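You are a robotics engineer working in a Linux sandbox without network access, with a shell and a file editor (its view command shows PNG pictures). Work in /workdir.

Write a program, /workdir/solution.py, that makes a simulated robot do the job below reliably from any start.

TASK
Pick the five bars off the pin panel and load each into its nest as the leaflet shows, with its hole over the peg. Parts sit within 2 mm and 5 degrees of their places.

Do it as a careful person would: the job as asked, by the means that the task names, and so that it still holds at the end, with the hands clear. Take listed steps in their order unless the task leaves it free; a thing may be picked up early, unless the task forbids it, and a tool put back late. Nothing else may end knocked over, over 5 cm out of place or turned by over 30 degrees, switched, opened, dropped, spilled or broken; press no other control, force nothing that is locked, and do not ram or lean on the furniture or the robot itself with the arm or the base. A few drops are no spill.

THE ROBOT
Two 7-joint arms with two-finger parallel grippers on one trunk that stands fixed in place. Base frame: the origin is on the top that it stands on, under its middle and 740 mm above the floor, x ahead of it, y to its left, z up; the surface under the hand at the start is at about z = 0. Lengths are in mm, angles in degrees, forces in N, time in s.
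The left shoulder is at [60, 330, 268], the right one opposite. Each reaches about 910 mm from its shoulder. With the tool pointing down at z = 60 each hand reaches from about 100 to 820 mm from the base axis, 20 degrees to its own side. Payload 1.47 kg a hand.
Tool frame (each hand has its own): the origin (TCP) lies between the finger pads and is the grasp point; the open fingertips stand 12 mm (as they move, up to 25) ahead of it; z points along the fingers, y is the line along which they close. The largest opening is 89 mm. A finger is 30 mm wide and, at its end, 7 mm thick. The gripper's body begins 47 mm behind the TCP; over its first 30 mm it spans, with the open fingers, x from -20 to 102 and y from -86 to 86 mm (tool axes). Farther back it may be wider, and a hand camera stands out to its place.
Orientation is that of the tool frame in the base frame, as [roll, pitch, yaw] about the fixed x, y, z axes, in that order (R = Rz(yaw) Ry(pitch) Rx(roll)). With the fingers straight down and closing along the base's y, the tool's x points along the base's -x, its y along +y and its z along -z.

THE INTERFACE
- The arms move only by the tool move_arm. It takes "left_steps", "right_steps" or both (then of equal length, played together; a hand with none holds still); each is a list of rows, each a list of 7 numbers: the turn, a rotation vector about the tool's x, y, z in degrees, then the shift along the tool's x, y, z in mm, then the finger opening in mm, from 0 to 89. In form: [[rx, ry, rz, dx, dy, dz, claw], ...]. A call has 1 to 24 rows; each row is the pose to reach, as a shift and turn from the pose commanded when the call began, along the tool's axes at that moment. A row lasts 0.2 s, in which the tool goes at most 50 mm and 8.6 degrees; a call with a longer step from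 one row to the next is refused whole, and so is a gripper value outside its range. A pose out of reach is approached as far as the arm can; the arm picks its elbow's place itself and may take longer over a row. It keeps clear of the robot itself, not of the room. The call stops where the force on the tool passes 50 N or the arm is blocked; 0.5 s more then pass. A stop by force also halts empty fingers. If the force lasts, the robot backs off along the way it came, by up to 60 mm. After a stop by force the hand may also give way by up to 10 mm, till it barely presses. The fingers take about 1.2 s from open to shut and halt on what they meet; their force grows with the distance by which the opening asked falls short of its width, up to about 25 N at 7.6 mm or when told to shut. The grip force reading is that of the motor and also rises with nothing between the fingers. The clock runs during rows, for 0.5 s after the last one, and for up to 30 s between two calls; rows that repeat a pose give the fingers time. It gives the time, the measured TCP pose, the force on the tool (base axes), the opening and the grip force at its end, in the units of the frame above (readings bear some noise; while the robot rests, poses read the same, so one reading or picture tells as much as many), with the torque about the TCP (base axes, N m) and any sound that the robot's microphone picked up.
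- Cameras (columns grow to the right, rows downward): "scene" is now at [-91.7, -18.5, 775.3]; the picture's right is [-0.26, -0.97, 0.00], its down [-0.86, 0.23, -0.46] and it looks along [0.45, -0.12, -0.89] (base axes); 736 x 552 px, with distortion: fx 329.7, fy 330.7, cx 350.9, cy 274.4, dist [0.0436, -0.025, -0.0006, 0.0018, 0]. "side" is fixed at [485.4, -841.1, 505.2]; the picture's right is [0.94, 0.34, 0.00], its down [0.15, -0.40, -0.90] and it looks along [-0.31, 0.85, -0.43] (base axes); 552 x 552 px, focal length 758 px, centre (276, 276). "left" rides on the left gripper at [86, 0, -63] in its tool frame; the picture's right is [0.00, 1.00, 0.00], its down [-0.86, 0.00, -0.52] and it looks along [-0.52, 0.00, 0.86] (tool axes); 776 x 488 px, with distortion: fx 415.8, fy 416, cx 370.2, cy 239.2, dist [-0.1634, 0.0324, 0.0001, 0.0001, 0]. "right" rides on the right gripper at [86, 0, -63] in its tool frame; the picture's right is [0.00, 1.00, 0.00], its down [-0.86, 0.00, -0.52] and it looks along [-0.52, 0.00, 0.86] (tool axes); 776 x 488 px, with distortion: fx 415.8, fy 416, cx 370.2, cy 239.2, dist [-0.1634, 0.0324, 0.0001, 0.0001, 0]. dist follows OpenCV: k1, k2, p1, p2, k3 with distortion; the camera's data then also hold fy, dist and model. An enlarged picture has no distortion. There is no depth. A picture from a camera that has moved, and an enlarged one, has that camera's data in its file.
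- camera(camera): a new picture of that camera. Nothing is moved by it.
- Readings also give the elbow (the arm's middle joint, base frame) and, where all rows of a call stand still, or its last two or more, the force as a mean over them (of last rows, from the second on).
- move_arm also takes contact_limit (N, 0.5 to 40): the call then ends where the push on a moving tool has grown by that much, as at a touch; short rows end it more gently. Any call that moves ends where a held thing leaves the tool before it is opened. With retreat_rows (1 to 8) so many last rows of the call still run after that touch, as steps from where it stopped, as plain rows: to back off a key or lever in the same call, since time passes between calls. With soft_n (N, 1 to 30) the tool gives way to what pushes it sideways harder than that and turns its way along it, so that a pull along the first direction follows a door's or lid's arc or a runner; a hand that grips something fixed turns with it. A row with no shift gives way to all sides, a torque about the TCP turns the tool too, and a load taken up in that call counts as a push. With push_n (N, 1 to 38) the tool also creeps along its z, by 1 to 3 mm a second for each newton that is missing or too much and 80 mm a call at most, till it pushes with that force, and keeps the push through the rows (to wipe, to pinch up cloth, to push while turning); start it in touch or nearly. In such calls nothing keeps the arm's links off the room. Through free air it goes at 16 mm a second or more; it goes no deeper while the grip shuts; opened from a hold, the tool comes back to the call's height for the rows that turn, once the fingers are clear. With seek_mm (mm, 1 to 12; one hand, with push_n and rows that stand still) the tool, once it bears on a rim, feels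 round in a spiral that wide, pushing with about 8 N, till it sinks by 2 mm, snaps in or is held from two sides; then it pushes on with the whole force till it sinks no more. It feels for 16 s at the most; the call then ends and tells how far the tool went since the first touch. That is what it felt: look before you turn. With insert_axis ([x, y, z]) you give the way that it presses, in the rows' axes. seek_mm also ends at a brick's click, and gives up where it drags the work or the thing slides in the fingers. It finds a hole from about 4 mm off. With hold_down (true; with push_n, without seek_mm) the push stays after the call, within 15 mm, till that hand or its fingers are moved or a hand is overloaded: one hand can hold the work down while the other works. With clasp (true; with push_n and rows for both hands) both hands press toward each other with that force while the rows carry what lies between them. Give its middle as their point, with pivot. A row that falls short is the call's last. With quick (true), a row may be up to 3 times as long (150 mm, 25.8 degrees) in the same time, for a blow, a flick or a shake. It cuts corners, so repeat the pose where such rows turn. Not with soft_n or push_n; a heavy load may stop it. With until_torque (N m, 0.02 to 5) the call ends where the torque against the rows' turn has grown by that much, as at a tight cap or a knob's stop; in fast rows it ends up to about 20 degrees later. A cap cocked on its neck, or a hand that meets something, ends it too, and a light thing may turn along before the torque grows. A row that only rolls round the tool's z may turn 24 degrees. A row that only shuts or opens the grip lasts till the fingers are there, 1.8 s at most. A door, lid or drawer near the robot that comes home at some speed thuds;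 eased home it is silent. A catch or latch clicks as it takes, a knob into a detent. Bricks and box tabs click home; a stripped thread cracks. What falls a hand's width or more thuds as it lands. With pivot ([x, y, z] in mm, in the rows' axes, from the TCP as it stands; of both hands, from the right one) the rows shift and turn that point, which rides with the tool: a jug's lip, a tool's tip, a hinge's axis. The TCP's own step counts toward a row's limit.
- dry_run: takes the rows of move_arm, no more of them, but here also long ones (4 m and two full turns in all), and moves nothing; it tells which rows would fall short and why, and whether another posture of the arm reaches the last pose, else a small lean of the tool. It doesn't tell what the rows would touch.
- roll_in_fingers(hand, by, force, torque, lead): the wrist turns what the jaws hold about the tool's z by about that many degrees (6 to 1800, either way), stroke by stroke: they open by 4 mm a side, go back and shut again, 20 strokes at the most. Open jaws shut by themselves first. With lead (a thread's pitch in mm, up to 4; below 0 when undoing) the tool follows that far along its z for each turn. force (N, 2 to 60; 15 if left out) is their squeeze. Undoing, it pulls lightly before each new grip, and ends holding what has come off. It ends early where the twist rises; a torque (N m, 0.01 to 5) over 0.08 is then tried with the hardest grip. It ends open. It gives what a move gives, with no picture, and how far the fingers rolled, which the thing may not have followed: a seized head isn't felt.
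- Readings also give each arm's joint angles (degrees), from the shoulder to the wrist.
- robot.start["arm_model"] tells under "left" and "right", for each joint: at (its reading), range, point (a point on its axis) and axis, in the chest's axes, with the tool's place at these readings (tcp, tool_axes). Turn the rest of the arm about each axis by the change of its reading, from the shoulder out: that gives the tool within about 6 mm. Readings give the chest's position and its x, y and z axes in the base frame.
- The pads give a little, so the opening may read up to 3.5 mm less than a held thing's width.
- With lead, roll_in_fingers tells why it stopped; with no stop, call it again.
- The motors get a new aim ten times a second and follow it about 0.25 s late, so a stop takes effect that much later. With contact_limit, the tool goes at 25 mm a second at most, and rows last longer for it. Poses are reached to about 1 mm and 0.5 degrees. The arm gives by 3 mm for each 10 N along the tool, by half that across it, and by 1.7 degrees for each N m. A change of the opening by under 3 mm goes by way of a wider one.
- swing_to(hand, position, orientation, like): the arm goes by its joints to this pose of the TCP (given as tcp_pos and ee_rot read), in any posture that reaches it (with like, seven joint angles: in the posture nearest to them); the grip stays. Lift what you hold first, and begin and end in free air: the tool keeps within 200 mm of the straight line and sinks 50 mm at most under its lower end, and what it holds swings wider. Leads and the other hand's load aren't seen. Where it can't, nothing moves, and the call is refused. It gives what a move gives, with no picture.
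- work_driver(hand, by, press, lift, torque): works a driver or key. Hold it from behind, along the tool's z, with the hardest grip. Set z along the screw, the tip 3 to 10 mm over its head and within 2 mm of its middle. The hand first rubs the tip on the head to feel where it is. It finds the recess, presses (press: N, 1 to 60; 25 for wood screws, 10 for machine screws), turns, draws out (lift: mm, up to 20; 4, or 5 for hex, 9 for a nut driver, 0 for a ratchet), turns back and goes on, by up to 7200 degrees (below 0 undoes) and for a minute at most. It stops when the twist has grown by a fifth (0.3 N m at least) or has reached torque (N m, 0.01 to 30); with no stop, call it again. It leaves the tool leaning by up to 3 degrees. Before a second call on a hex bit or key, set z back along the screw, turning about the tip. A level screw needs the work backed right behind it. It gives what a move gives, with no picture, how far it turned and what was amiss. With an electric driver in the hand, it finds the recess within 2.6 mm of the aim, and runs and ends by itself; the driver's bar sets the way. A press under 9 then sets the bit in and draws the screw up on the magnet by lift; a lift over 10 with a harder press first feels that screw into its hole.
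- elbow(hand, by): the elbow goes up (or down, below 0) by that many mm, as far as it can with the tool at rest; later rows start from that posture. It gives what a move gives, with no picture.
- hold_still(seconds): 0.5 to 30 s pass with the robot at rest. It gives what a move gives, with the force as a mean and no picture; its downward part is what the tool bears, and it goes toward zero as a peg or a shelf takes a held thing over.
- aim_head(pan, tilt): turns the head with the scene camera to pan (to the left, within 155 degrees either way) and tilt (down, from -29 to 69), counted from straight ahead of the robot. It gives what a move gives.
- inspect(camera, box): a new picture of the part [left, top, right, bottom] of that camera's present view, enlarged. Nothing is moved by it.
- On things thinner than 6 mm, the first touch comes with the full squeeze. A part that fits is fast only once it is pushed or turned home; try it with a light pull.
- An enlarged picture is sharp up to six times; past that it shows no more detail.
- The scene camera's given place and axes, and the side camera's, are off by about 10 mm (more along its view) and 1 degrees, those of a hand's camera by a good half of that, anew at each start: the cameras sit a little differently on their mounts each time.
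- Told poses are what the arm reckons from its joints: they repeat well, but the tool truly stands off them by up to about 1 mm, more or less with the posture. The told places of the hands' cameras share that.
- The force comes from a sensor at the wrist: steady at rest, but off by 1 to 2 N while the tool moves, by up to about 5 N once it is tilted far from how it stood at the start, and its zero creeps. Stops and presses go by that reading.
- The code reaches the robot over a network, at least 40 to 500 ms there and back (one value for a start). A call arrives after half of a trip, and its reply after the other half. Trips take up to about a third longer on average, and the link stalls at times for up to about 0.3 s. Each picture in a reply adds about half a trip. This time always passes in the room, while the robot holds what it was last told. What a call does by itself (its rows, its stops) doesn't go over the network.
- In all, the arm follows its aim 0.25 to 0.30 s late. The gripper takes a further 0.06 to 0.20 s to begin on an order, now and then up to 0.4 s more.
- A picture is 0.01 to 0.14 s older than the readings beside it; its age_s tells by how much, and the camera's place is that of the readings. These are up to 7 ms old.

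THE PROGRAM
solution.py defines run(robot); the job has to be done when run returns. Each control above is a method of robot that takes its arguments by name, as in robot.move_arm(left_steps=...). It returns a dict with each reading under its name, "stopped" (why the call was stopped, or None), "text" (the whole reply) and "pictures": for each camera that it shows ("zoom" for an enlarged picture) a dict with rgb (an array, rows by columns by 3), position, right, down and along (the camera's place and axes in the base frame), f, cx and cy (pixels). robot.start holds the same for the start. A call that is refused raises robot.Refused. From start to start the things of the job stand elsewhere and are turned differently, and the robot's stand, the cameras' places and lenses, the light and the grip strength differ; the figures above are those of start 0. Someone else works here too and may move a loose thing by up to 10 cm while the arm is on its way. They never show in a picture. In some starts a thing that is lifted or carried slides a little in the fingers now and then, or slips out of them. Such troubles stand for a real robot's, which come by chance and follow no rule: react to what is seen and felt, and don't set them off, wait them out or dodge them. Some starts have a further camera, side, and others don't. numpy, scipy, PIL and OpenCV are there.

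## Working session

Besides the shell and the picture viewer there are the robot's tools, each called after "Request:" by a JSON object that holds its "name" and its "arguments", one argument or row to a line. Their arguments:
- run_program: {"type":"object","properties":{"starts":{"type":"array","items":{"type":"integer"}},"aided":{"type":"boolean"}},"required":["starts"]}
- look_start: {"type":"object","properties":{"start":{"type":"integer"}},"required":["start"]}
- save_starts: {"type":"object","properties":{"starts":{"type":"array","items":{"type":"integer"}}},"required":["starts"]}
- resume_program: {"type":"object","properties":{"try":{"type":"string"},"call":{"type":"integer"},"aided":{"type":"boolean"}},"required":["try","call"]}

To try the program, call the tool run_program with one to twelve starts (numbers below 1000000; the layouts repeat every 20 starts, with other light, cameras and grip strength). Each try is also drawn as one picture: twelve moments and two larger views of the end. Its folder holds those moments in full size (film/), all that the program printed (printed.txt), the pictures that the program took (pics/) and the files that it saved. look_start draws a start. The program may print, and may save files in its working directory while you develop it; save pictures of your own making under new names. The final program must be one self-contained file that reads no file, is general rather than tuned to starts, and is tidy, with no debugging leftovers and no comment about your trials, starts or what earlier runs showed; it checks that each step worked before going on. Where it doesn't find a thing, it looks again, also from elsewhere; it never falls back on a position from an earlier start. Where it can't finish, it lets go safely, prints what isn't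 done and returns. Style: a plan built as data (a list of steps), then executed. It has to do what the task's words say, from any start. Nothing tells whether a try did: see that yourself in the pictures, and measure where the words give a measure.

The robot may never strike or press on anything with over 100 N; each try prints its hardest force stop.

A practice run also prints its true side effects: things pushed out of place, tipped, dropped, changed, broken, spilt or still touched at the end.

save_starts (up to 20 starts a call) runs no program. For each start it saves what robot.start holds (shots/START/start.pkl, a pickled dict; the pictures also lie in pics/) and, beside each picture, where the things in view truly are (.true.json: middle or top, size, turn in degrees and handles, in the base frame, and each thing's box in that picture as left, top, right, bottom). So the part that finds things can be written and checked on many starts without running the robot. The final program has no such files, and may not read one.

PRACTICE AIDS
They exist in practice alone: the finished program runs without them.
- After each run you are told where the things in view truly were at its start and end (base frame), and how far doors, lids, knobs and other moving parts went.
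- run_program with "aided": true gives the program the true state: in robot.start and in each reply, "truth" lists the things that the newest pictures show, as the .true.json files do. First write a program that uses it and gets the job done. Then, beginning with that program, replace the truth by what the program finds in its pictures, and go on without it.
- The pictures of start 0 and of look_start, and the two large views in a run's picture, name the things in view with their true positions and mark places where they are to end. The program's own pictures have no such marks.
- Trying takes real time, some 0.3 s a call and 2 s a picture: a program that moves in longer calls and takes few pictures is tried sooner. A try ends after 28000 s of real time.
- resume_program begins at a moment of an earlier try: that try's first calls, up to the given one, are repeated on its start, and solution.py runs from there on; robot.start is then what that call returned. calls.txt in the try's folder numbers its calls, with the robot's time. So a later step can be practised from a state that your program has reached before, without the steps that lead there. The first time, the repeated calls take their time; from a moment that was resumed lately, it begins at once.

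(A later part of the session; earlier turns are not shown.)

Request:
{"name": "run_program", "arguments": {
  "starts": [1,6,13,22,24,27,30,35]
}}

```text
start 1: the program ran to its end; ended at 726 s after 511 calls; force stops 0; side effects: none; picture: runs/013_start1/film.png
truly, at the start (base frame, mm): drilled brass bar middle [161.0, -158.0, 34.0], turned 135.0 degrees; drilled black bar middle [102.0, -79.0, 27.0], turned -43.0 degrees; drilled blue bar middle [247.0, -240.0, 34.0], turned -45.0 degrees; drilled steel bar middle [120.0, -113.0, 34.0], turned 135.0 degrees; drilled red bar middle [222.0, -212.0, 27.0], turned 136.0 degrees; leaflet middle [427.0, -114.0, 133.0], turned -49.0 degrees
truly, at the end (base frame, mm): drilled brass bar middle [328.0, -316.0, 49.0], turned -45.0 degrees; drilled black bar middle [370.0, -359.0, 49.0], turned -45.0 degrees; drilled blue bar middle [412.0, -402.0, 49.0], turned -45.0 degrees; drilled steel bar middle [455.0, -443.0, 49.0], turned -45.0 degrees; drilled red bar middle [497.0, -486.0, 49.0], turned -45.0 degrees; leaflet middle [427.0, -114.0, 133.0], turned -49.0 degrees
 -0.08 -0.82  0.45 -0.51  0.09] 0.95 0.92 1.79 9
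   down 0.0 [-0.31  0.15 11.51  0.    0.09  0.24]
   refit black [ 0.29 -0.43  0.03  0.01 -0.15 -0.13] 0.82 1.0 1.9
   check red [-0.18 -0.25  0.08 -0.08  0.02 -0.14] 1.0 1.0 1.75
   check brass [ 0.47 -0.26  0.    0.08 -0.    0.03] 1.0 1.0 1.39
   check blue [-0.44 -0.47 -0.01 -0.03  0.01  0.24] 0.99 1.0 2.11
   check black [-0.92 -0.81  4.78 -0.23 -4.62 -0.01] 0.62 0.14 1.79
   check steel [ 0.55  0.03  0.05 -0.08 -0.02 -0.15] 1.0 1.0 1.74
  pick black z 53.2 tip [ 0.  0. -7.] lean 0 22.0 to [ 369.8  -358.8    48.97]
   refit black [-4.49  1.25  0.03 -0.   -0.15 -1.05] 0.78 0.97 1.92
   refit black [-0.11  0.01 -0.08  0.    0.19  0.34] 0.78 0.94 1.93
   grip [-0.69 -0.11  0.13  0.09  0.48  0.29] 13.2
   hand black [ 2.41  0.37 -2.58  0.96 -0.76 -0.2 ] 1.0 1.0 1.88 14
   hand black [ 0.74 -0.06 -1.05  1.33 -1.19  0.14] 0.97 0.95 1.83 9
   hand black [ 0.03 -0.03 -0.16 -0.32  0.05 -0.02] 0.98 0.97 1.97 10
   down -0.1 [-0.45  0.19 11.42  0.22  0.1   0.12]
   refit black [ 0.54 -0.47  0.   -0.01 -0.03 -0.03] 0.83 1.0 1.95
   check red [-0.16 -0.25  0.07 -0.08  0.   -0.1 ] 1.0 1.0 1.87
   check brass [ 0.41 -0.27  0.01  0.07 -0.02  0.05] 1.0 1.0 1.45
   check blue [-0.47 -0.44  0.03 -0.03 -0.01  0.2 ] 0.99 1.0 2.03
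   check black [ 0.56 -0.49  0.06  0.04  0.06  0.13] 0.78 0.45 1.7
   check steel [ 0.48  0.08  0.08 -0.08 -0.04 -0.13] 1.0 1.0 1.88
  pick black z 52.8 tip [ 0.  0. -7.] lean 3 22.0 to [ 369.8  -358.8    48.97]
   refit black [-3.01  0.44  0.02  0.01 -0.12  0.63] 0.48 0.75 1.98
the black bar is not where it was; trying again
  pick black z 52.8 tip [ 0.  0. -7.] lean 3 22.0 to [ 369.8  -358.8    48.97]
   refit black [-2.99  1.27  0.    0.01 -0.04 -1.45] 0.78 0.77 1.93
   refit black [-1.92 -0.08  0.08  0.01 -0.6   0.33] 0.78 0.75 1.9
   grip [ 0.21 -0.29 -0.23 -0.02  0.14 -0.11] 13.2
   hand black [ 3.52  0.22 -3.66  1.42 -2.76  0.01] 1.0 1.0 1.93 13
   hand black [ 0.04  0.05 -0.18  0.28 -0.3  -0.06] 1.0 1.0 1.98 9
   down -0.2 [-0.33 -0.42 11.32 -0.    0.01  0.06]
   refit black [-0.17 -0.41  0.02 -0.   -0.09  0.05] 0.88 1.0 1.91
   check red [-0.18 -0.25  0.06 -0.08  0.01 -0.14] 1.0 1.0 1.88
   check brass [ 0.47 -0.26  0.02  0.07 -0.02  0.01] 1.0 1.0 1.46
   check blue [-0.4  -0.44  0.03 -0.03  0.01  0.09] 0.99 1.0 2.23
   check black [-1.74 -1.05  6.07 -1.85 -1.25 -0.13] 0.76 0.66 0.62
   check steel [ 0.54  0.1   0.05 -0.08  0.   -0.26] 1.0 1.0 1.8
NOT DONE: the black bar is not in its nest

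start 6: the program ran to its end; ended at 609 s after 356 calls; force stops 0; side effects: none; picture: runs/013_start6/film.png
truly, at the start (base frame, mm): drilled brass bar middle [193.0, -4.0, 27.0], turned 77.0 degrees; drilled black bar middle [190.0, 97.0, 33.0], turned -85.0 degrees; drilled blue bar middle [205.0, -145.0, 34.0], turned -90.0 degrees; drilled steel bar middle [205.0, 35.0, 34.0], turned 90.0 degrees; drilled red bar middle [213.0, -53.0, 27.0], turned 92.0 degrees; leaflet middle [500.0, -296.0, 133.0], turned -75.0 degrees
truly, at the end (base frame, mm): drilled brass bar middle [208.0, -255.0, 49.0], turned -90.0 degrees; drilled black bar middle [208.0, -315.0, 49.0], turned -90.0 degrees; drilled blue bar middle [207.0, -375.0, 49.0], turned -90.0 degrees; drilled steel bar middle [208.0, -435.0, 49.0], turned -90.0 degrees; drilled red bar middle [209.0, -495.0, 49.0], turned -90.0 degrees; leaflet middle [500.0, -296.0, 133.0], turned -75.0 degrees
-0.43 11.92  0.03  0.13  0.04]
   refit red [ 0.25 -0.5   0.05  0.03 -0.17 -0.17] 0.95 1.0 2.5
  pick brass z 26.9 tip [-10.5   0.   -2. ] lean 0 22.0 to [200.49  35.15  34.08]
   refit brass [ 0.   -0.03 -0.01 -0.   -0.03  0.04] 1.0 1.0 1.34
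   refit brass [-0.08 -0.01 -0.03  0.   -0.13  0.07] 1.0 1.0 1.62
   grip [-0.27  0.46 -0.5   0.26 -0.03  0.28] 12.8
   hand brass [-0.16 -0.1   0.16  0.26 -0.12 -0.04] 1.0 1.0 0.85 7
   hand brass [ 0.25 -0.04 -0.26  0.04 -0.15  0.01] 1.0 1.0 0.83 3
   down 0.3 [ 0.19 -0.85 11.77 -0.08 -0.37  0.15]
   refit brass [-0.1  -0.99 -0.01 -0.   -0.01 -0.29] 0.99 0.97 1.36
  pick brass z 34.1 tip [-1.5  0.  -2. ] lean -12 22.0 to [ 207.83 -254.9    48.91]
   refit brass [ 0.45 -0.06  0.03  0.    0.15  0.03] 1.0 1.0 2.44
   refit brass [ 0.05 -0.02  0.    0.01  0.12  0.04] 1.0 1.0 2.35
   grip [-0.38 -0.06  0.76  0.14  0.35 -0.09] 13.3
   hand brass [ 0.49  0.18 -0.31  0.24 -0.24 -0.17] 0.96 0.96 2.51 8
   hand brass [ 0.15 -0.09  0.08 -0.61 -0.03  0.03] 0.96 0.95 2.36 7
   down -0.0 [ 2.85  0.07 11.12 -0.28  0.02  0.04]
   refit brass [ 0.19  0.14  0.02  0.01  0.06 -0.05] 0.91 0.66 2.85
   check red [ 0.45 -0.25  0.06 -0.08  0.02 -0.34] 0.97 0.86 2.03
   check brass [-0.18  0.01  0.08  0.09 -0.04 -0.04] 1.0 1.0 1.54
   check blue [-0.7  -0.04  0.09  0.01  0.02 -0.52] 1.0 1.0 2.88
   check black [-2.6   0.37  0.1   0.05  0.04 -0.16] 0.77 0.5 2.28
   check steel [ 0.05  0.27  0.09 -0.07  0.    0.1 ] 1.0 1.0 2.13
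   check red [ 0.43 -0.24  0.09 -0.09 -0.01 -0.31] 0.97 0.88 2.08
   check brass [-0.2   0.03  0.07  0.1  -0.02 -0.03] 1.0 1.0 1.57
   check blue [-0.71 -0.07  0.06  0.    0.03 -0.51] 1.0 1.0 2.63
   check black [-2.45  0.33  0.12  0.05  0.02 -0.19] 0.78 0.51 2.33
   check steel [ 0.04  0.26  0.1  -0.07 -0.    0.05] 1.0 1.0 2.2
   check red [ 0.43 -0.26  0.06 -0.08  0.01 -0.34] 0.96 0.84 2.15
   check brass [-0.21  0.02  0.1   0.13 -0.04 -0.04] 1.0 1.0 1.62
   check blue [-0.73 -0.05  0.06  0.    0.01 -0.43] 1.0 1.0 2.76
   check black [-2.58  0.36  0.12  0.05  0.02 -0.15] 0.77 0.5 2.42
   check steel [ 0.08  0.26  0.08 -0.07  0.01 -0.  ] 1.0 1.0 2.18
   check red [ 0.36 -0.25  0.08 -0.09  0.01 -0.31] 0.99 0.95 1.95
   check brass [-0.15  0.02  0.06  0.1   0.   -0.04] 1.0 1.0 1.48
   check blue [-0.73 -0.07  0.06  0.01  0.02 -0.48] 1.0 0.99 2.64
   check black [-2.56  0.31  0.1   0.04  0.02 -0.18] 0.77 0.5 2.26
   check steel [ 0.08  0.28  0.08 -0.07 -0.    0.03] 1.0 1.0 2.16
NOT DONE: the black bar is not in its nest

start 13: the program ran to its end; ended at 457 s after 368 calls; force stops 0; side effects: none; picture: runs/013_start13/film.png
truly, at the start (base frame, mm): drilled brass bar middle [198.0, -120.0, 34.0], turned 135.0 degrees; drilled black bar middle [113.0, -35.0, 34.0], turned -45.0 degrees; drilled blue bar middle [267.0, -190.0, 27.0], turned -44.0 degrees; drilled steel bar middle [161.0, -101.0, 27.0], turned 139.0 degrees; drilled red bar middle [240.0, -163.0, 34.0], turned 135.0 degrees; leaflet middle [436.0, -33.0, 133.0], turned -59.0 degrees
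truly, at the end (base frame, mm): drilled brass bar middle [363.0, -280.0, 49.0], turned -45.0 degrees; drilled black bar middle [406.0, -323.0, 49.0], turned -45.0 degrees; drilled blue bar middle [448.0, -365.0, 49.0], turned -45.0 degrees; drilled steel bar middle [490.0, -408.0, 49.0], turned -45.0 degrees; drilled red bar middle [533.0, -450.0, 49.0], turned -45.0 degrees; leaflet middle [436.0, -33.0, 133.0], turned -59.0 degrees
1
   down -2.5 [-0.73  0.23  8.98  0.16  0.16 -0.14]
   refit brass [ 0.12  0.14  0.05 -0.   -0.15 -0.08] 0.97 0.86 2.57
  pick blue z 27.0 tip [ 0.  0. -2.] lean 0 22.0 to [ 447.44 -365.48   48.95]
   refit blue [-0.09 -1.06  0.02 -0.    0.06 -2.19] 1.0 1.0 2.65
   refit blue [ 0.02 -0.13 -0.02  0.   -0.02  0.07] 1.0 1.0 2.38
   grip [ 0.1  -0.01 -0.09  0.11 -0.3  -0.03] 12.8
   hand blue [ 0.23 -0.13  0.15 -0.05  0.04 -0.08] 1.0 1.0 2.43 6
   hand blue [ 0.14  0.04  0.15 -0.06 -0.09 -0.03] 1.0 1.0 2.45 3
   down -0.3 [ 1.07 -0.12 11.12  0.18  0.05  0.02]
   refit blue [0.78 0.18 0.01 0.   0.03 0.36] 1.0 1.0 2.44
  pick steel z 26.9 tip [-9.  0. -2.] lean 0 22.0 to [151.83 -81.29  34.05]
   refit steel [-0.09  0.07 -0.02  0.01  0.08  0.08] 0.88 0.5 1.52
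the steel bar is not where it was; trying again
  pick steel z 26.9 tip [-9.  0. -2.] lean 0 22.0 to [151.83 -81.29  34.05]
   refit steel [-0.09  0.11  0.   -0.   -0.11 -0.07] 0.88 0.53 1.62
the steel bar is not where it was; trying again
  pick steel z 26.9 tip [-9.  0. -2.] lean 0 22.0 to [151.83 -81.29  34.05]
   refit steel [-0.08  0.13 -0.01  0.01 -0.02  0.01] 0.93 0.73 1.59
   refit steel [-0.04  0.03 -0.02 -0.   -0.12 -0.02] 0.97 0.87 1.46
   grip [ 0.43 -0.13 -0.2   0.12  0.3   0.36] 12.8
   hand steel [ 0.    0.09  0.09 -0.01 -0.09 -0.02] 1.0 1.0 0.44 7
   hand steel [ 0.8   0.09 -0.79  0.09 -0.52 -0.07] 0.95 1.0 0.43 4
   down 0.6 [ 0.1  -0.22 12.08 -0.12 -0.1   0.09]
   refit steel [-0.95 -0.59 -0.02 -0.    0.03 -0.02] 0.97 0.88 1.53
  pick steel z 34.0 tip [ 0.  0. -7.] lean 0 22.0 to [ 489.88 -407.9    48.95]
   refit steel [-0.15 -0.03  0.01 -0.01 -0.11 -0.02] 1.0 1.0 1.22
   refit steel [-0.09  0.17  0.01 -0.   -0.11 -0.05] 1.0 1.0 1.39
   grip [ 0.67  0.45  0.3  -0.01 -0.21 -0.06] 12.8
   [dry 340] (row 2: joint 3, 7 at its end ; short by 1.0 mm and 6.0 degrees; another posture of the 
   hand steel [ 0.05  0.1  -0.07  0.05 -0.17  0.03] 1.0 1.0 2.6 11
   hand steel [-0.89 -0.    0.96 -0.08  0.69 -0.14] 1.0 1.0 2.62 9
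   down -0.6 [ 0.18 -0.5  10.88  0.04 -0.06 -0.17]
   refit steel [ 0.25 -0.24  0.04  0.   -0.17  0.3 ] 1.0 1.0 2.6
   check red [ 0.48 -0.27  0.04 -0.09  0.02 -0.  ] 0.99 0.96 2.14
   check brass [ 0.25 -0.05  0.06  0.07 -0.03 -0.08] 1.0 1.0 1.71
   check blue [ 0.6   0.14  0.03 -0.01 -0.01  0.04] 0.9 0.61 2.22
   check black [ 0.45 -0.68  0.07  0.05  0.08  0.24] 0.84 0.62 2.07
   check steel [ 0.38 -0.13  0.03 -0.05 -0.04  0.24] 1.0 1.0 2.24
all five bars are in their nests

start 22: the program ran to its end; ended at 816 s after 615 calls; force stops 0; side effects: none; picture: runs/013_start22/film.png
truly, at the start (base frame, mm): drilled brass bar middle [170.0, -145.0, 32.0], turned 131.0 degrees; drilled black bar middle [110.0, -89.0, 27.0], turned -28.0 degrees; drilled blue bar middle [223.0, -234.0, 27.0], turned -43.0 degrees; drilled steel bar middle [144.0, -119.0, 27.0], turned 131.0 degrees; drilled red bar middle [205.0, -198.0, 34.0], turned 135.0 degrees; leaflet middle [437.0, -111.0, 133.0], turned -28.0 degrees
truly, at the end (base frame, mm): drilled brass bar middle [328.0, -316.0, 49.0], turned -46.0 degrees; drilled black bar middle [159.0, -8.0, 3.0], turned 135.0 degrees; drilled blue bar middle [412.0, -401.0, 49.0], turned -45.0 degrees; drilled steel bar middle [455.0, -443.0, 49.0], turned -45.0 degrees; drilled red bar middle [497.0, -486.0, 49.0], turned -45.0 degrees; leaflet middle [437.0, -111.0, 133.0], turned -28.0 degrees
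 check steel [ 0.45 -0.23  0.03 -0.06 -0.01 -0.28] 1.0 1.0 2.2
  pick black z 55.7 tip [ 0.  0. -7.] lean 0 22.0 to [ 369.97 -358.92   48.98]
   refit black [-2.1  -0.2  -0.01  0.    0.06  1.51] 0.59 0.9 2.05
the black bar is not where it was; trying again
  pick black z 52.9 tip [-1.5  0.  -7. ] lean 0 22.0 to [ 369.97 -358.92   48.98]
   refit black [-3.06  0.5   0.01 -0.01 -0.09  0.29] 0.83 0.89 2.11
   refit black [-0.07 -0.48  0.03 -0.02 -0.14  1.06] 0.78 0.88 2.04
   grip [ 0.86 -0.24  0.02 -0.02 -0.14  0.12] 13.7
   hand black [ 3.4   0.33 -4.59 -2.31 -3.75  0.25] 1.0 1.0 1.51 14
the black bar sits too far off in the fingers; trying again
   hand black [-2.31 -0.05  0.26 -1.41 -2.99 -0.12] 1.0 1.0 2.02 5
  pick black z 3.0 tip [ 0.  0. -2.] lean 0 22.0 to [ 369.97 -358.92   48.98]
   refit black [-0.56  0.01 -0.   -0.   -0.02  0.12] 0.69 0.5 2.04
the black bar is not where it was; trying again
  pick black z 3.0 tip [ 0.  0. -2.] lean 0 22.0 to [ 369.97 -358.92   48.98]
   refit black [-0.79 -0.02  0.01  0.02 -0.09  0.14] 0.75 0.5 2.05
the black bar is not where it was; trying again
  pick black z 3.0 tip [ 0.  0. -2.] lean 0 22.0 to [ 369.97 -358.92   48.98]
   refit black [-0.53 -0.01 -0.    0.   -0.01  0.13] 0.76 0.53 2.08
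the black bar is not where it was; trying again
  pick black z 3.0 tip [ 0.  0. -2.] lean 0 22.0 to [ 369.97 -358.92   48.98]
   refit black [-0.88 -0.09 -0.    0.02  0.01  0.07] 0.79 0.5 2.14
the black bar is not where it was; trying again
  pick black z 34.0 tip [ 0.   0.  -1.2] lean 0 18.0 to [ 369.97 -358.92   48.98]
   refit black [ 0.2   2.27  0.01 -0.   -0.02  0.04] 0.77 0.93 1.03
   refit black [ 0.14  0.11  0.02 -0.   -0.02  0.09] 0.66 0.55 1.49
the black bar is not where it was; trying again
could not load the black bar into nest 2: the fingers have no room at the black bar
   check red [ 0.22  0.14  0.02 -0.11 -0.01 -0.25] 1.0 0.99 1.91
   check brass [ 0.32 -0.27  0.02  0.07 -0.02 -0.45] 1.0 1.0 2.1
   check blue [ 0.14 -0.09  0.02 -0.03  0.03 -0.21] 1.0 1.0 2.33
   check steel [ 0.51 -0.25  0.02 -0.06  0.04 -0.3 ] 0.99 0.96 2.16
could not load the black bar into nest 2: the fingers have no room at the black bar
   check red [ 0.26  0.17  0.03 -0.11 -0.03 -0.27] 0.99 0.96 1.89
   check brass [ 0.26 -0.26  0.01  0.07 -0.02 -0.45] 1.0 1.0 1.96
   check blue [ 0.08 -0.09  0.06 -0.03  0.02 -0.25] 1.0 0.99 2.48
   check steel [ 0.46 -0.22  0.03 -0.06  0.   -0.34] 0.98 0.92 2.31
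NOT DONE: the black bar is not in its nest

start 24: the program ran to its end; ended at 491 s after 366 calls; force stops 0; side effects: none; picture: runs/013_start24/film.png
truly, at the start (base frame, mm): drilled brass bar middle [205.0, 75.0, 34.0], turned 90.0 degrees; drilled black bar middle [212.0, 169.0, 27.0], turned -84.0 degrees; drilled blue bar middle [196.0, -19.0, 27.0], turned -95.0 degrees; drilled steel bar middle [205.0, 135.0, 34.0], turned 90.0 degrees; drilled red bar middle [205.0, 36.0, 27.0], turned 91.0 degrees; leaflet middle [489.0, -142.0, 133.0], turned -102.0 degrees
truly, at the end (base frame, mm): drilled brass bar middle [209.0, -155.0, 49.0], turned -90.0 degrees; drilled black bar middle [207.0, -215.0, 49.0], turned -90.0 degrees; drilled blue bar middle [207.0, -275.0, 49.0], turned -90.0 degrees; drilled steel bar middle [208.0, -335.0, 49.0], turned -90.0 degrees; drilled red bar middle [208.0, -395.0, 49.0], turned -90.0 degrees; leaflet middle [489.0, -142.0, 133.0], turned -102.0 degrees
steel [-0.48  0.27 -0.05 -0.06  0.05 -0.02] 0.98 0.99 2.45
  pick black z 55.1 tip [ 0.  0. -7.] lean -9 22.0 to [ 207.54 -214.79   49.02]
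   refit black [-2.72  0.87  0.04 -0.05 -0.11 -1.27] 0.76 1.0 1.92
the black bar has shifted; trying again
  pick black z 55.1 tip [ 0.  0. -2.] lean -9 22.0 to [ 207.54 -214.79   49.02]
   refit black [-0.02  0.23  0.02  0.01 -0.09 -0.25] 0.74 1.0 2.06
   refit black [-0.39 -0.52 -0.03 -0.01 -0.03  0.88] 0.71 0.75 1.96
the black bar is not where it was; trying again
  pick black z 49.0 tip [ 0.   0.  -4.5] lean -6 22.0 to [ 207.54 -214.79   49.02]
   refit black [ 1.53 -0.12  0.03  0.   -0.14  1.83] 0.82 1.0 1.97
   refit black [ 0.11 -0.04  0.08  0.   -0.39  0.08] 0.84 0.96 1.99
   grip [-0.36 -0.01 -0.67  0.06 -0.59 -0.  ] 13.3
   hand black [ 1.85 -0.03 -1.31  0.57 -2.02 -0.08] 1.0 1.0 1.48 14
   hand black [-0.04  0.03  0.03  0.42 -0.04 -0.  ] 1.0 1.0 1.5 12
   down -5.6 [-1.08  0.38  5.78 -0.61 -0.18 -0.16]
   hand black [-0.05  0.01  0.09  0.06  0.05 -0.01] 1.0 1.0 1.6 12
   down -5.9 [-0.99 -0.1   5.48  0.03 -0.13 -0.08]
   hand black [-0.1   0.    0.22 -0.21 -0.05 -0.02] 1.0 1.0 1.5 12
   down -0.4 [-2.5   0.2  10.8   0.33 -0.07 -0.03]
   refit black [-0.82 -0.08  0.03  0.   -0.09  0.46] 0.78 1.0 2.0
   check red [-0.39  0.17 -0.01 -0.07  0.02  0.14] 1.0 1.0 2.13
   check brass [ 0.45  0.06 -0.02  0.09 -0.01 -0.02] 0.99 0.99 1.54
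   check blue [-0.81  0.6   1.13  0.78  1.34 -0.5 ] 0.8 0.55 2.24
   check black [-1.11 -0.17  0.02  0.04 -0.04 -0.37] 0.68 0.13 2.03
   check steel [-0.41  0.26 -0.02 -0.07  0.05  0.02] 0.99 1.0 2.42
  pick black z 47.8 tip [-1.5  0.  -2. ] lean -9 22.0 to [ 207.54 -214.79   49.02]
   refit black [-2.78  0.08  0.   -0.    0.02  3.34] 0.66 0.5 1.78
the black bar is not where it was; trying again
   check red [-0.29  0.19  0.   -0.08  0.03  0.21] 1.0 1.0 2.33
   check brass [ 0.36  0.04 -0.01  0.08 -0.05 -0.02] 1.0 1.0 1.5
   check blue [-0.63  0.41 -0.02  0.    0.   -0.04] 0.96 0.98 2.25
   check black [-1.29 -0.19  0.04  0.05 -0.02 -0.27] 0.7 0.18 1.91
   check steel [-0.4   0.27 -0.02 -0.07  0.04  0.07] 1.0 1.0 2.38
   check red [-0.24  0.23 -0.   -0.08  0.01  0.15] 1.0 1.0 2.3
   check brass [ 0.29  0.03 -0.02  0.08 -0.03 -0.05] 1.0 1.0 1.49
   check blue [-0.59  0.46 -0.03  0.02  0.01  0.12] 0.96 0.99 2.24
   check black [-1.09 -0.17  0.02  0.04 -0.03 -0.32] 0.72 0.12 1.94
   check steel [-0.4   0.32 -0.02 -0.07  0.02  0.03] 0.99 1.0 2.55
NOT DONE: the black bar is not in its nest

start 27: the program ran to its end; ended at 611 s after 471 calls; force stops 0; side effects: none; picture: runs/013_start27/film.png
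truly, at the start (base frame, mm): drilled brass bar middle [145.0, -137.0, 27.0], turned 125.0 degrees; drilled black bar middle [67.0, -81.0, 33.0], turned -45.0 degrees; drilled blue bar middle [239.0, -251.0, 33.0], turned -45.0 degrees; drilled steel bar middle [120.0, -113.0, 34.0], turned 135.0 degrees; drilled red bar middle [178.0, -190.0, 27.0], turned 140.0 degrees; leaflet middle [431.0, -134.0, 133.0], turned -59.0 degrees
truly, at the end (base frame, mm): drilled brass bar middle [328.0, -316.0, 49.0], turned -45.0 degrees; drilled black bar middle [370.0, -359.0, 49.0], turned -45.0 degrees; drilled blue bar middle [412.0, -402.0, 49.0], turned -45.0 degrees; drilled steel bar middle [455.0, -443.0, 49.0], turned -45.0 degrees; drilled red bar middle [497.0, -486.0, 49.0], turned -45.0 degrees; leaflet middle [431.0, -134.0, 133.0], turned -59.0 degrees
]
   refit black [-4.39  0.99  0.02  0.   -0.12 -1.04] 0.8 1.0 2.26
   refit black [-0.4  -0.11 -0.08  0.    0.08 -0.12] 0.86 1.0 2.1
   grip [-0.12 -0.47 -0.37 -0.23 -0.13 -0.16] 13.3
   hand black [ 3.36  0.14 -3.75  1.62 -1.64 -0.14] 1.0 1.0 2.09 11
   hand black [ 0.09  0.04 -0.23  0.33 -0.33 -0.04] 1.0 1.0 1.98 8
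   down 0.3 [-0.04 -0.6  11.74 -0.43 -0.49  0.2 ]
   refit black [ 0.26 -0.47  0.01 -0.   -0.09 -0.25] 0.89 1.0 2.21
   check red [ 0.42  0.28 -0.01 -0.07  0.01 -0.37] 0.99 0.97 2.35
   check brass [ 0.25 -0.4  -0.01  0.09  0.04 -0.24] 0.99 0.95 2.69
   check blue [-0.46 -0.38 -0.   -0.03  0.03 -0.53] 0.98 1.0 2.74
   check black [ 0.75 -0.61  0.02  0.04  0.09 -0.04] 0.79 0.45 2.02
   check steel [ 0.63 -0.03 -0.   -0.04  0.07 -0.26] 1.0 1.0 2.31
  pick black z 53.0 tip [ 0.  0. -7.] lean 3 22.0 to [ 369.36 -359.28   48.97]
   refit black [-4.16  0.64 -0.    0.    0.03 -0.51] 0.8 1.0 2.35
   refit black [-0.69  0.11 -0.07 -0.01 -0.01 -0.58] 0.78 0.96 2.2
   grip [ 0.28 -0.36 -0.43  0.01 -0.06 -0.07] 12.9
   hand black [ 2.17 -0.08 -2.66  0.63 -0.66  0.06] 1.0 1.0 2.06 11
   hand black [ 0.65  0.13 -0.84  0.38 -0.74 -0.13] 1.0 1.0 1.9 8
   down -0.6 [ 0.36  0.22 10.86 -0.2   0.44  0.14]
   refit black [ 0.46 -0.22  0.   -0.   -0.01 -0.17] 0.98 1.0 2.32
   check red [ 0.45  0.24  0.01 -0.08  0.02 -0.38] 1.0 0.99 2.47
   check brass [ 0.14 -0.41  0.02  0.08 -0.   -0.27] 1.0 1.0 2.55
   check blue [-0.47 -0.37 -0.01 -0.03  0.04 -0.54] 0.98 1.0 2.82
   check black [ 0.85 -0.16 -0.    0.06  0.03 -0.27] 0.82 0.44 1.95
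   check steel [ 0.61 -0.04 -0.01 -0.05  0.08 -0.24] 1.0 1.0 2.25
  pick black z 53.0 tip [ 0.  0. -7.] lean 3 22.0 to [ 369.36 -359.28   48.97]
   refit black [-4.58  0.95  0.02 -0.   -0.11 -1.1 ] 0.76 1.0 2.26
   refit black [-0.35 -0.19 -0.06 -0.    0.08  0.32] 0.76 1.0 2.09
   grip [ 0.31 -0.33  0.09  0.02  0.16  0.06] 13.3
   hand black [ 3.23  0.07 -3.88  1.29 -1.31 -0.03] 1.0 1.0 2.09 11
   hand black [ 0.3   0.07 -0.46  0.24 -0.5  -0.11] 1.0 1.0 1.92 8
   down 0.0 [-0.08 -0.13 11.53 -0.22 -0.05  0.03]
   refit black [-0.21 -0.39  0.03 -0.   -0.13  0.19] 0.89 1.0 2.37
   check red [ 0.47  0.23 -0.   -0.08  0.02 -0.38] 0.97 0.89 2.36
   check brass [ 0.24 -0.37 -0.02  0.08  0.06 -0.21] 1.0 1.0 2.39
   check blue [-0.44 -0.39 -0.01 -0.03  0.04 -0.53] 0.98 1.0 2.67
   check black [ 0.19 -0.51  0.02  0.04  0.07  0.06] 0.87 0.63 2.03
   check steel [ 0.64 -0.07 -0.02 -0.04  0.04 -0.15] 0.97 0.88 2.29
all five bars are in their nests

start 30: the program ran to its end; ended at 628 s after 409 calls; force stops 0; side effects: none; picture: runs/013_start30/film.png
truly, at the start (base frame, mm): drilled brass bar middle [203.0, 0.0, 27.0], turned 86.0 degrees; drilled black bar middle [205.0, 95.0, 34.0], turned -90.0 degrees; drilled blue bar middle [198.0, -120.0, 27.0], turned -82.0 degrees; drilled steel bar middle [192.0, 55.0, 27.0], turned 85.0 degrees; drilled red bar middle [190.0, -50.0, 27.0], turned 92.0 degrees; leaflet middle [411.0, -251.0, 133.0], turned -103.0 degrees
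truly, at the end (base frame, mm): drilled brass bar middle [208.0, -255.0, 49.0], turned -90.0 degrees; drilled black bar middle [209.0, -315.0, 49.0], turned -90.0 degrees; drilled blue bar middle [207.0, -375.0, 49.0], turned -90.0 degrees; drilled steel bar middle [209.0, -436.0, 49.0], turned -90.0 degrees; drilled red bar middle [208.0, -496.0, 49.0], turned -90.0 degrees; leaflet middle [411.0, -251.0, 133.0], turned -103.0 degrees
teel z 27.0 tip [-9.   0.  -0.5] lean 6 18.0 to [201.03  95.23  34.04]
   refit steel [-0.03  0.11 -0.01  0.   -0.03  0.11] 0.98 0.94 1.22
   refit steel [-0.11 -0.   -0.04  0.01 -0.02 -0.  ] 0.96 0.91 1.4
   grip [-0.04  0.16 -0.34  0.01  0.01  0.01] 13.3
   hand steel [ 0.75 -0.23 -0.88  0.15 -0.53  0.03] 0.98 0.98 2.47 4
   hand steel [-0.62  0.04  0.48 -0.22  0.28 -0.05] 1.0 1.0 1.68 2
   down 0.4 [ 1.94 -0.42 11.75 -0.17 -0.14 -0.12]
   refit steel [-0.92 -0.74 -0.01  0.   -0.02 -0.16] 0.94 1.0 1.02
  pick steel z 34.0 tip [-1.5  0.  -7. ] lean -9 22.0 to [ 207.73 -434.74   48.99]
   refit steel [-0.04 -0.03 -0.01 -0.    0.01  0.17] 1.0 1.0 2.16
   refit steel [-0.01  0.04  0.01 -0.   -0.05 -0.04] 0.97 1.0 2.67
   grip [-0.89  0.07 -0.45 -0.05  0.13 -0.06] 12.9
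   [dry 316] (row 23: the arm would meet the robot's body; short by 0.0 mm and 5.0 degrees; another posture of the arm reac
   hand steel [-0.98 -0.13  1.04  0.04  0.97  0.04] 1.0 1.0 2.42 12
   hand steel [ 0.27 -0.02 -0.31 -0.48 -0.14 -0.06] 0.83 0.99 2.53 9
   down -0.7 [-1.2  -0.62 10.67  0.59  0.21  0.15]
   refit steel [ 1.09 -0.47 -0.02 -0.01  0.11 -0.13] 0.93 0.74 2.74
   check red [-0.13 -0.22  0.03 -0.09  0.02 -0.24] 1.0 0.98 1.83
   check brass [-0.55 -0.38  0.03  0.1  -0.01 -0.02] 1.0 1.0 1.77
   check blue [-0.73 -0.03  0.    0.01 -0.01 -0.  ] 1.0 1.0 2.85
   check black [ 0.59  0.05  0.02  0.05 -0.01  0.06] 0.73 0.5 2.08
   check steel [ 0.46 -0.3  -0.01 -0.05  0.01 -0.11] 0.97 1.0 1.9
   check red [-0.07 -0.2   0.   -0.09  0.03 -0.29] 0.99 0.97 1.83
   check brass [-0.52 -0.39  0.03  0.1  -0.02 -0.02] 1.0 1.0 1.9
   check blue [-0.72 -0.01  0.01  0.01 -0.01  0.03] 1.0 1.0 2.85
   check black [0.56 0.02 0.05 0.06 0.03 0.14] 0.7 0.42 2.1
   check steel [ 0.45 -0.24  0.01 -0.06  0.01 -0.04] 0.97 1.0 1.93
   check red [-0.09 -0.25  0.   -0.08  0.05 -0.27] 1.0 1.0 1.85
   check brass [-0.52 -0.4   0.02  0.11 -0.   -0.03] 1.0 1.0 1.95
   check blue [-0.67 -0.03 -0.01  0.01  0.02  0.02] 1.0 1.0 2.88
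   check black [ 0.66 -0.01  0.04  0.05  0.03  0.14] 0.75 0.5 2.13
   check steel [ 0.56 -0.29 -0.04 -0.04  0.01 -0.1 ] 0.95 1.0 1.79
   check red [-0.12 -0.22  0.03 -0.08  0.03 -0.29] 1.0 1.0 1.78
   check brass [-0.56 -0.39  0.02  0.11 -0.01 -0.01] 1.0 1.0 1.88
   check blue [-0.69 -0.01  0.    0.01  0.    0.01] 1.0 1.0 2.76
   check black [ 0.62 -0.    0.05  0.05 -0.01  0.07] 0.8 0.57 2.24
   check steel [ 0.48 -0.25 -0.01 -0.06 -0.   -0.07] 0.96 1.0 1.89
all five bars are in their nests

start 35: the program ran to its end; ended at 379 s after 229 calls; force stops 0; side effects: none; picture: runs/013_start35/film.png
truly, at the start (base frame, mm): drilled brass bar middle [205.0, 75.0, 34.0], turned 90.0 degrees; drilled black bar middle [205.0, 195.0, 34.0], turned -90.0 degrees; drilled blue bar middle [205.0, -45.0, 34.0], turned -90.0 degrees; drilled steel bar middle [205.0, 135.0, 34.0], turned 90.0 degrees; drilled red bar middle [192.0, 14.0, 32.0], turned 84.0 degrees; leaflet middle [459.0, -221.0, 133.0], turned -99.0 degrees
truly, at the end (base frame, mm): drilled brass bar middle [209.0, -155.0, 49.0], turned -90.0 degrees; drilled black bar middle [208.0, -215.0, 49.0], turned -90.0 degrees; drilled blue bar middle [208.0, -275.0, 49.0], turned -90.0 degrees; drilled steel bar middle [208.0, -335.0, 49.0], turned -90.0 degrees; drilled red bar middle [208.0, -395.0, 49.0], turned -90.0 degrees; leaflet middle [459.0, -221.0, 133.0], turned -99.0 degrees
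 0.31 -0.04 -0.19]
   refit steel [ 0.35 -0.05  0.01  0.01  0.03  0.06] 0.92 0.67 2.69
  pick brass z 33.9 tip [ 0.  0. -7.] lean 0 22.0 to [ 208.28 -155.51   49.09]
   refit brass [-0.04  0.05  0.01  0.   -0.05 -0.  ] 1.0 1.0 0.83
   refit brass [-0.05 -0.05 -0.01  0.   -0.03  0.11] 1.0 1.0 0.97
   grip [ 0.   -0.09  0.38  0.03 -0.04  0.23] 12.7
   hand brass [-0.59 -0.03  0.61  0.41  0.64 -0.09] 1.0 1.0 2.07 13
   hand brass [ 0.15 -0.   -0.12 -0.23 -0.2  -0.01] 1.0 1.0 2.1 9
   down -0.5 [ 0.37  0.06 10.95  0.06  0.2   0.  ]
   refit brass [-1.23 -0.08  0.07 -0.   -0.27 -0.01] 0.89 0.56 2.37
  pick black z 33.9 tip [ 0.  0. -7.] lean -6 22.0 to [ 208.16 -215.51   49.09]
   refit black [-0.19  0.09  0.01 -0.   -0.01 -0.01] 0.94 1.0 2.29
   refit black [-0.04 -0.01 -0.03  0.    0.01  0.06] 0.94 1.0 2.26
   grip [ 0.45 -0.22  0.15  0.05  0.11 -0.03] 12.7
   hand black [ 0.18 -0.08 -0.13 -0.02 -0.23  0.03] 0.88 0.82 1.96 12
   hand black [-0.02 -0.01  0.05 -0.04  0.02  0.01] 1.0 1.0 2.03 10
   down 0.2 [-1.34  0.43 11.62  0.18 -0.19 -0.  ]
   refit black [ 0.22  0.22  0.04  0.   -0.11 -0.61] 0.86 0.85 2.06
  pick red z 32.1 tip [-9.   0.  -1.2] lean 3 22.0 to [200.47  14.48  34.  ]
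   refit red [ 0.43  0.06 -0.02  0.    0.06 -0.03] 1.0 1.0 1.5
   refit red [-0.01  0.01 -0.02 -0.   -0.02  0.08] 0.99 0.96 1.35
   grip [ 0.03  0.31 -0.09  0.04 -0.24  0.2 ] 13.1
   hand red [-0.68  0.06  0.37 -2.45 -0.35  0.05] 1.0 1.0 2.15 7
   hand red [ 0.33 -0.13 -0.34 -0.91 -0.26 -0.11] 1.0 1.0 1.71 4
   down 0.2 [ 0.68 -0.33 11.7  -0.12 -0.21  0.04]
   refit red [-0.51  0.67 -0.01  0.   -0.03 -0.16] 1.0 1.0 1.12
  pick red z 34.0 tip [-1.5  0.  -4.5] lean -12 22.0 to [ 207.81 -395.51   49.09]
   refit red [ 0.37  0.07 -0.    0.    0.06 -0.04] 1.0 1.0 2.16
   refit red [ 0.02  0.01 -0.05 -0.    0.07 -0.04] 1.0 1.0 2.05
   grip [ 0.21  0.31 -0.43  0.35  0.04 -0.19] 12.7
   hand red [-0.63 -0.03 -0.31  0.41  0.26 -0.06] 0.95 0.95 1.66 3
   hand red [-0.21  0.05 -0.16 -0.02  0.14 -0.06] 0.93 0.93 1.81 2
   down 0.5 [ 2.06  0.37 11.77  0.04 -0.21  0.17]
   refit red [ 0.56 -0.21 -0.    0.01 -0.06 -0.04] 0.97 0.88 2.67
   check red [ 0.51 -0.14 -0.06 -0.11 -0.01 -0.06] 0.96 0.85 1.87
   check brass [ 0.5  -0.2  -0.12  0.07  0.01  0.03] 1.0 1.0 1.72
   check blue [-0.13 -0.01 -0.08 -0.01  0.03  0.03] 1.0 1.0 2.21
   check black [ 0.54  0.32 -0.1   0.03  0.02 -0.05] 0.76 0.62 1.99
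   check steel [ 0.31  0.04 -0.06 -0.09  0.02  0.07] 0.97 1.0 2.26
all five bars are in their nests
```

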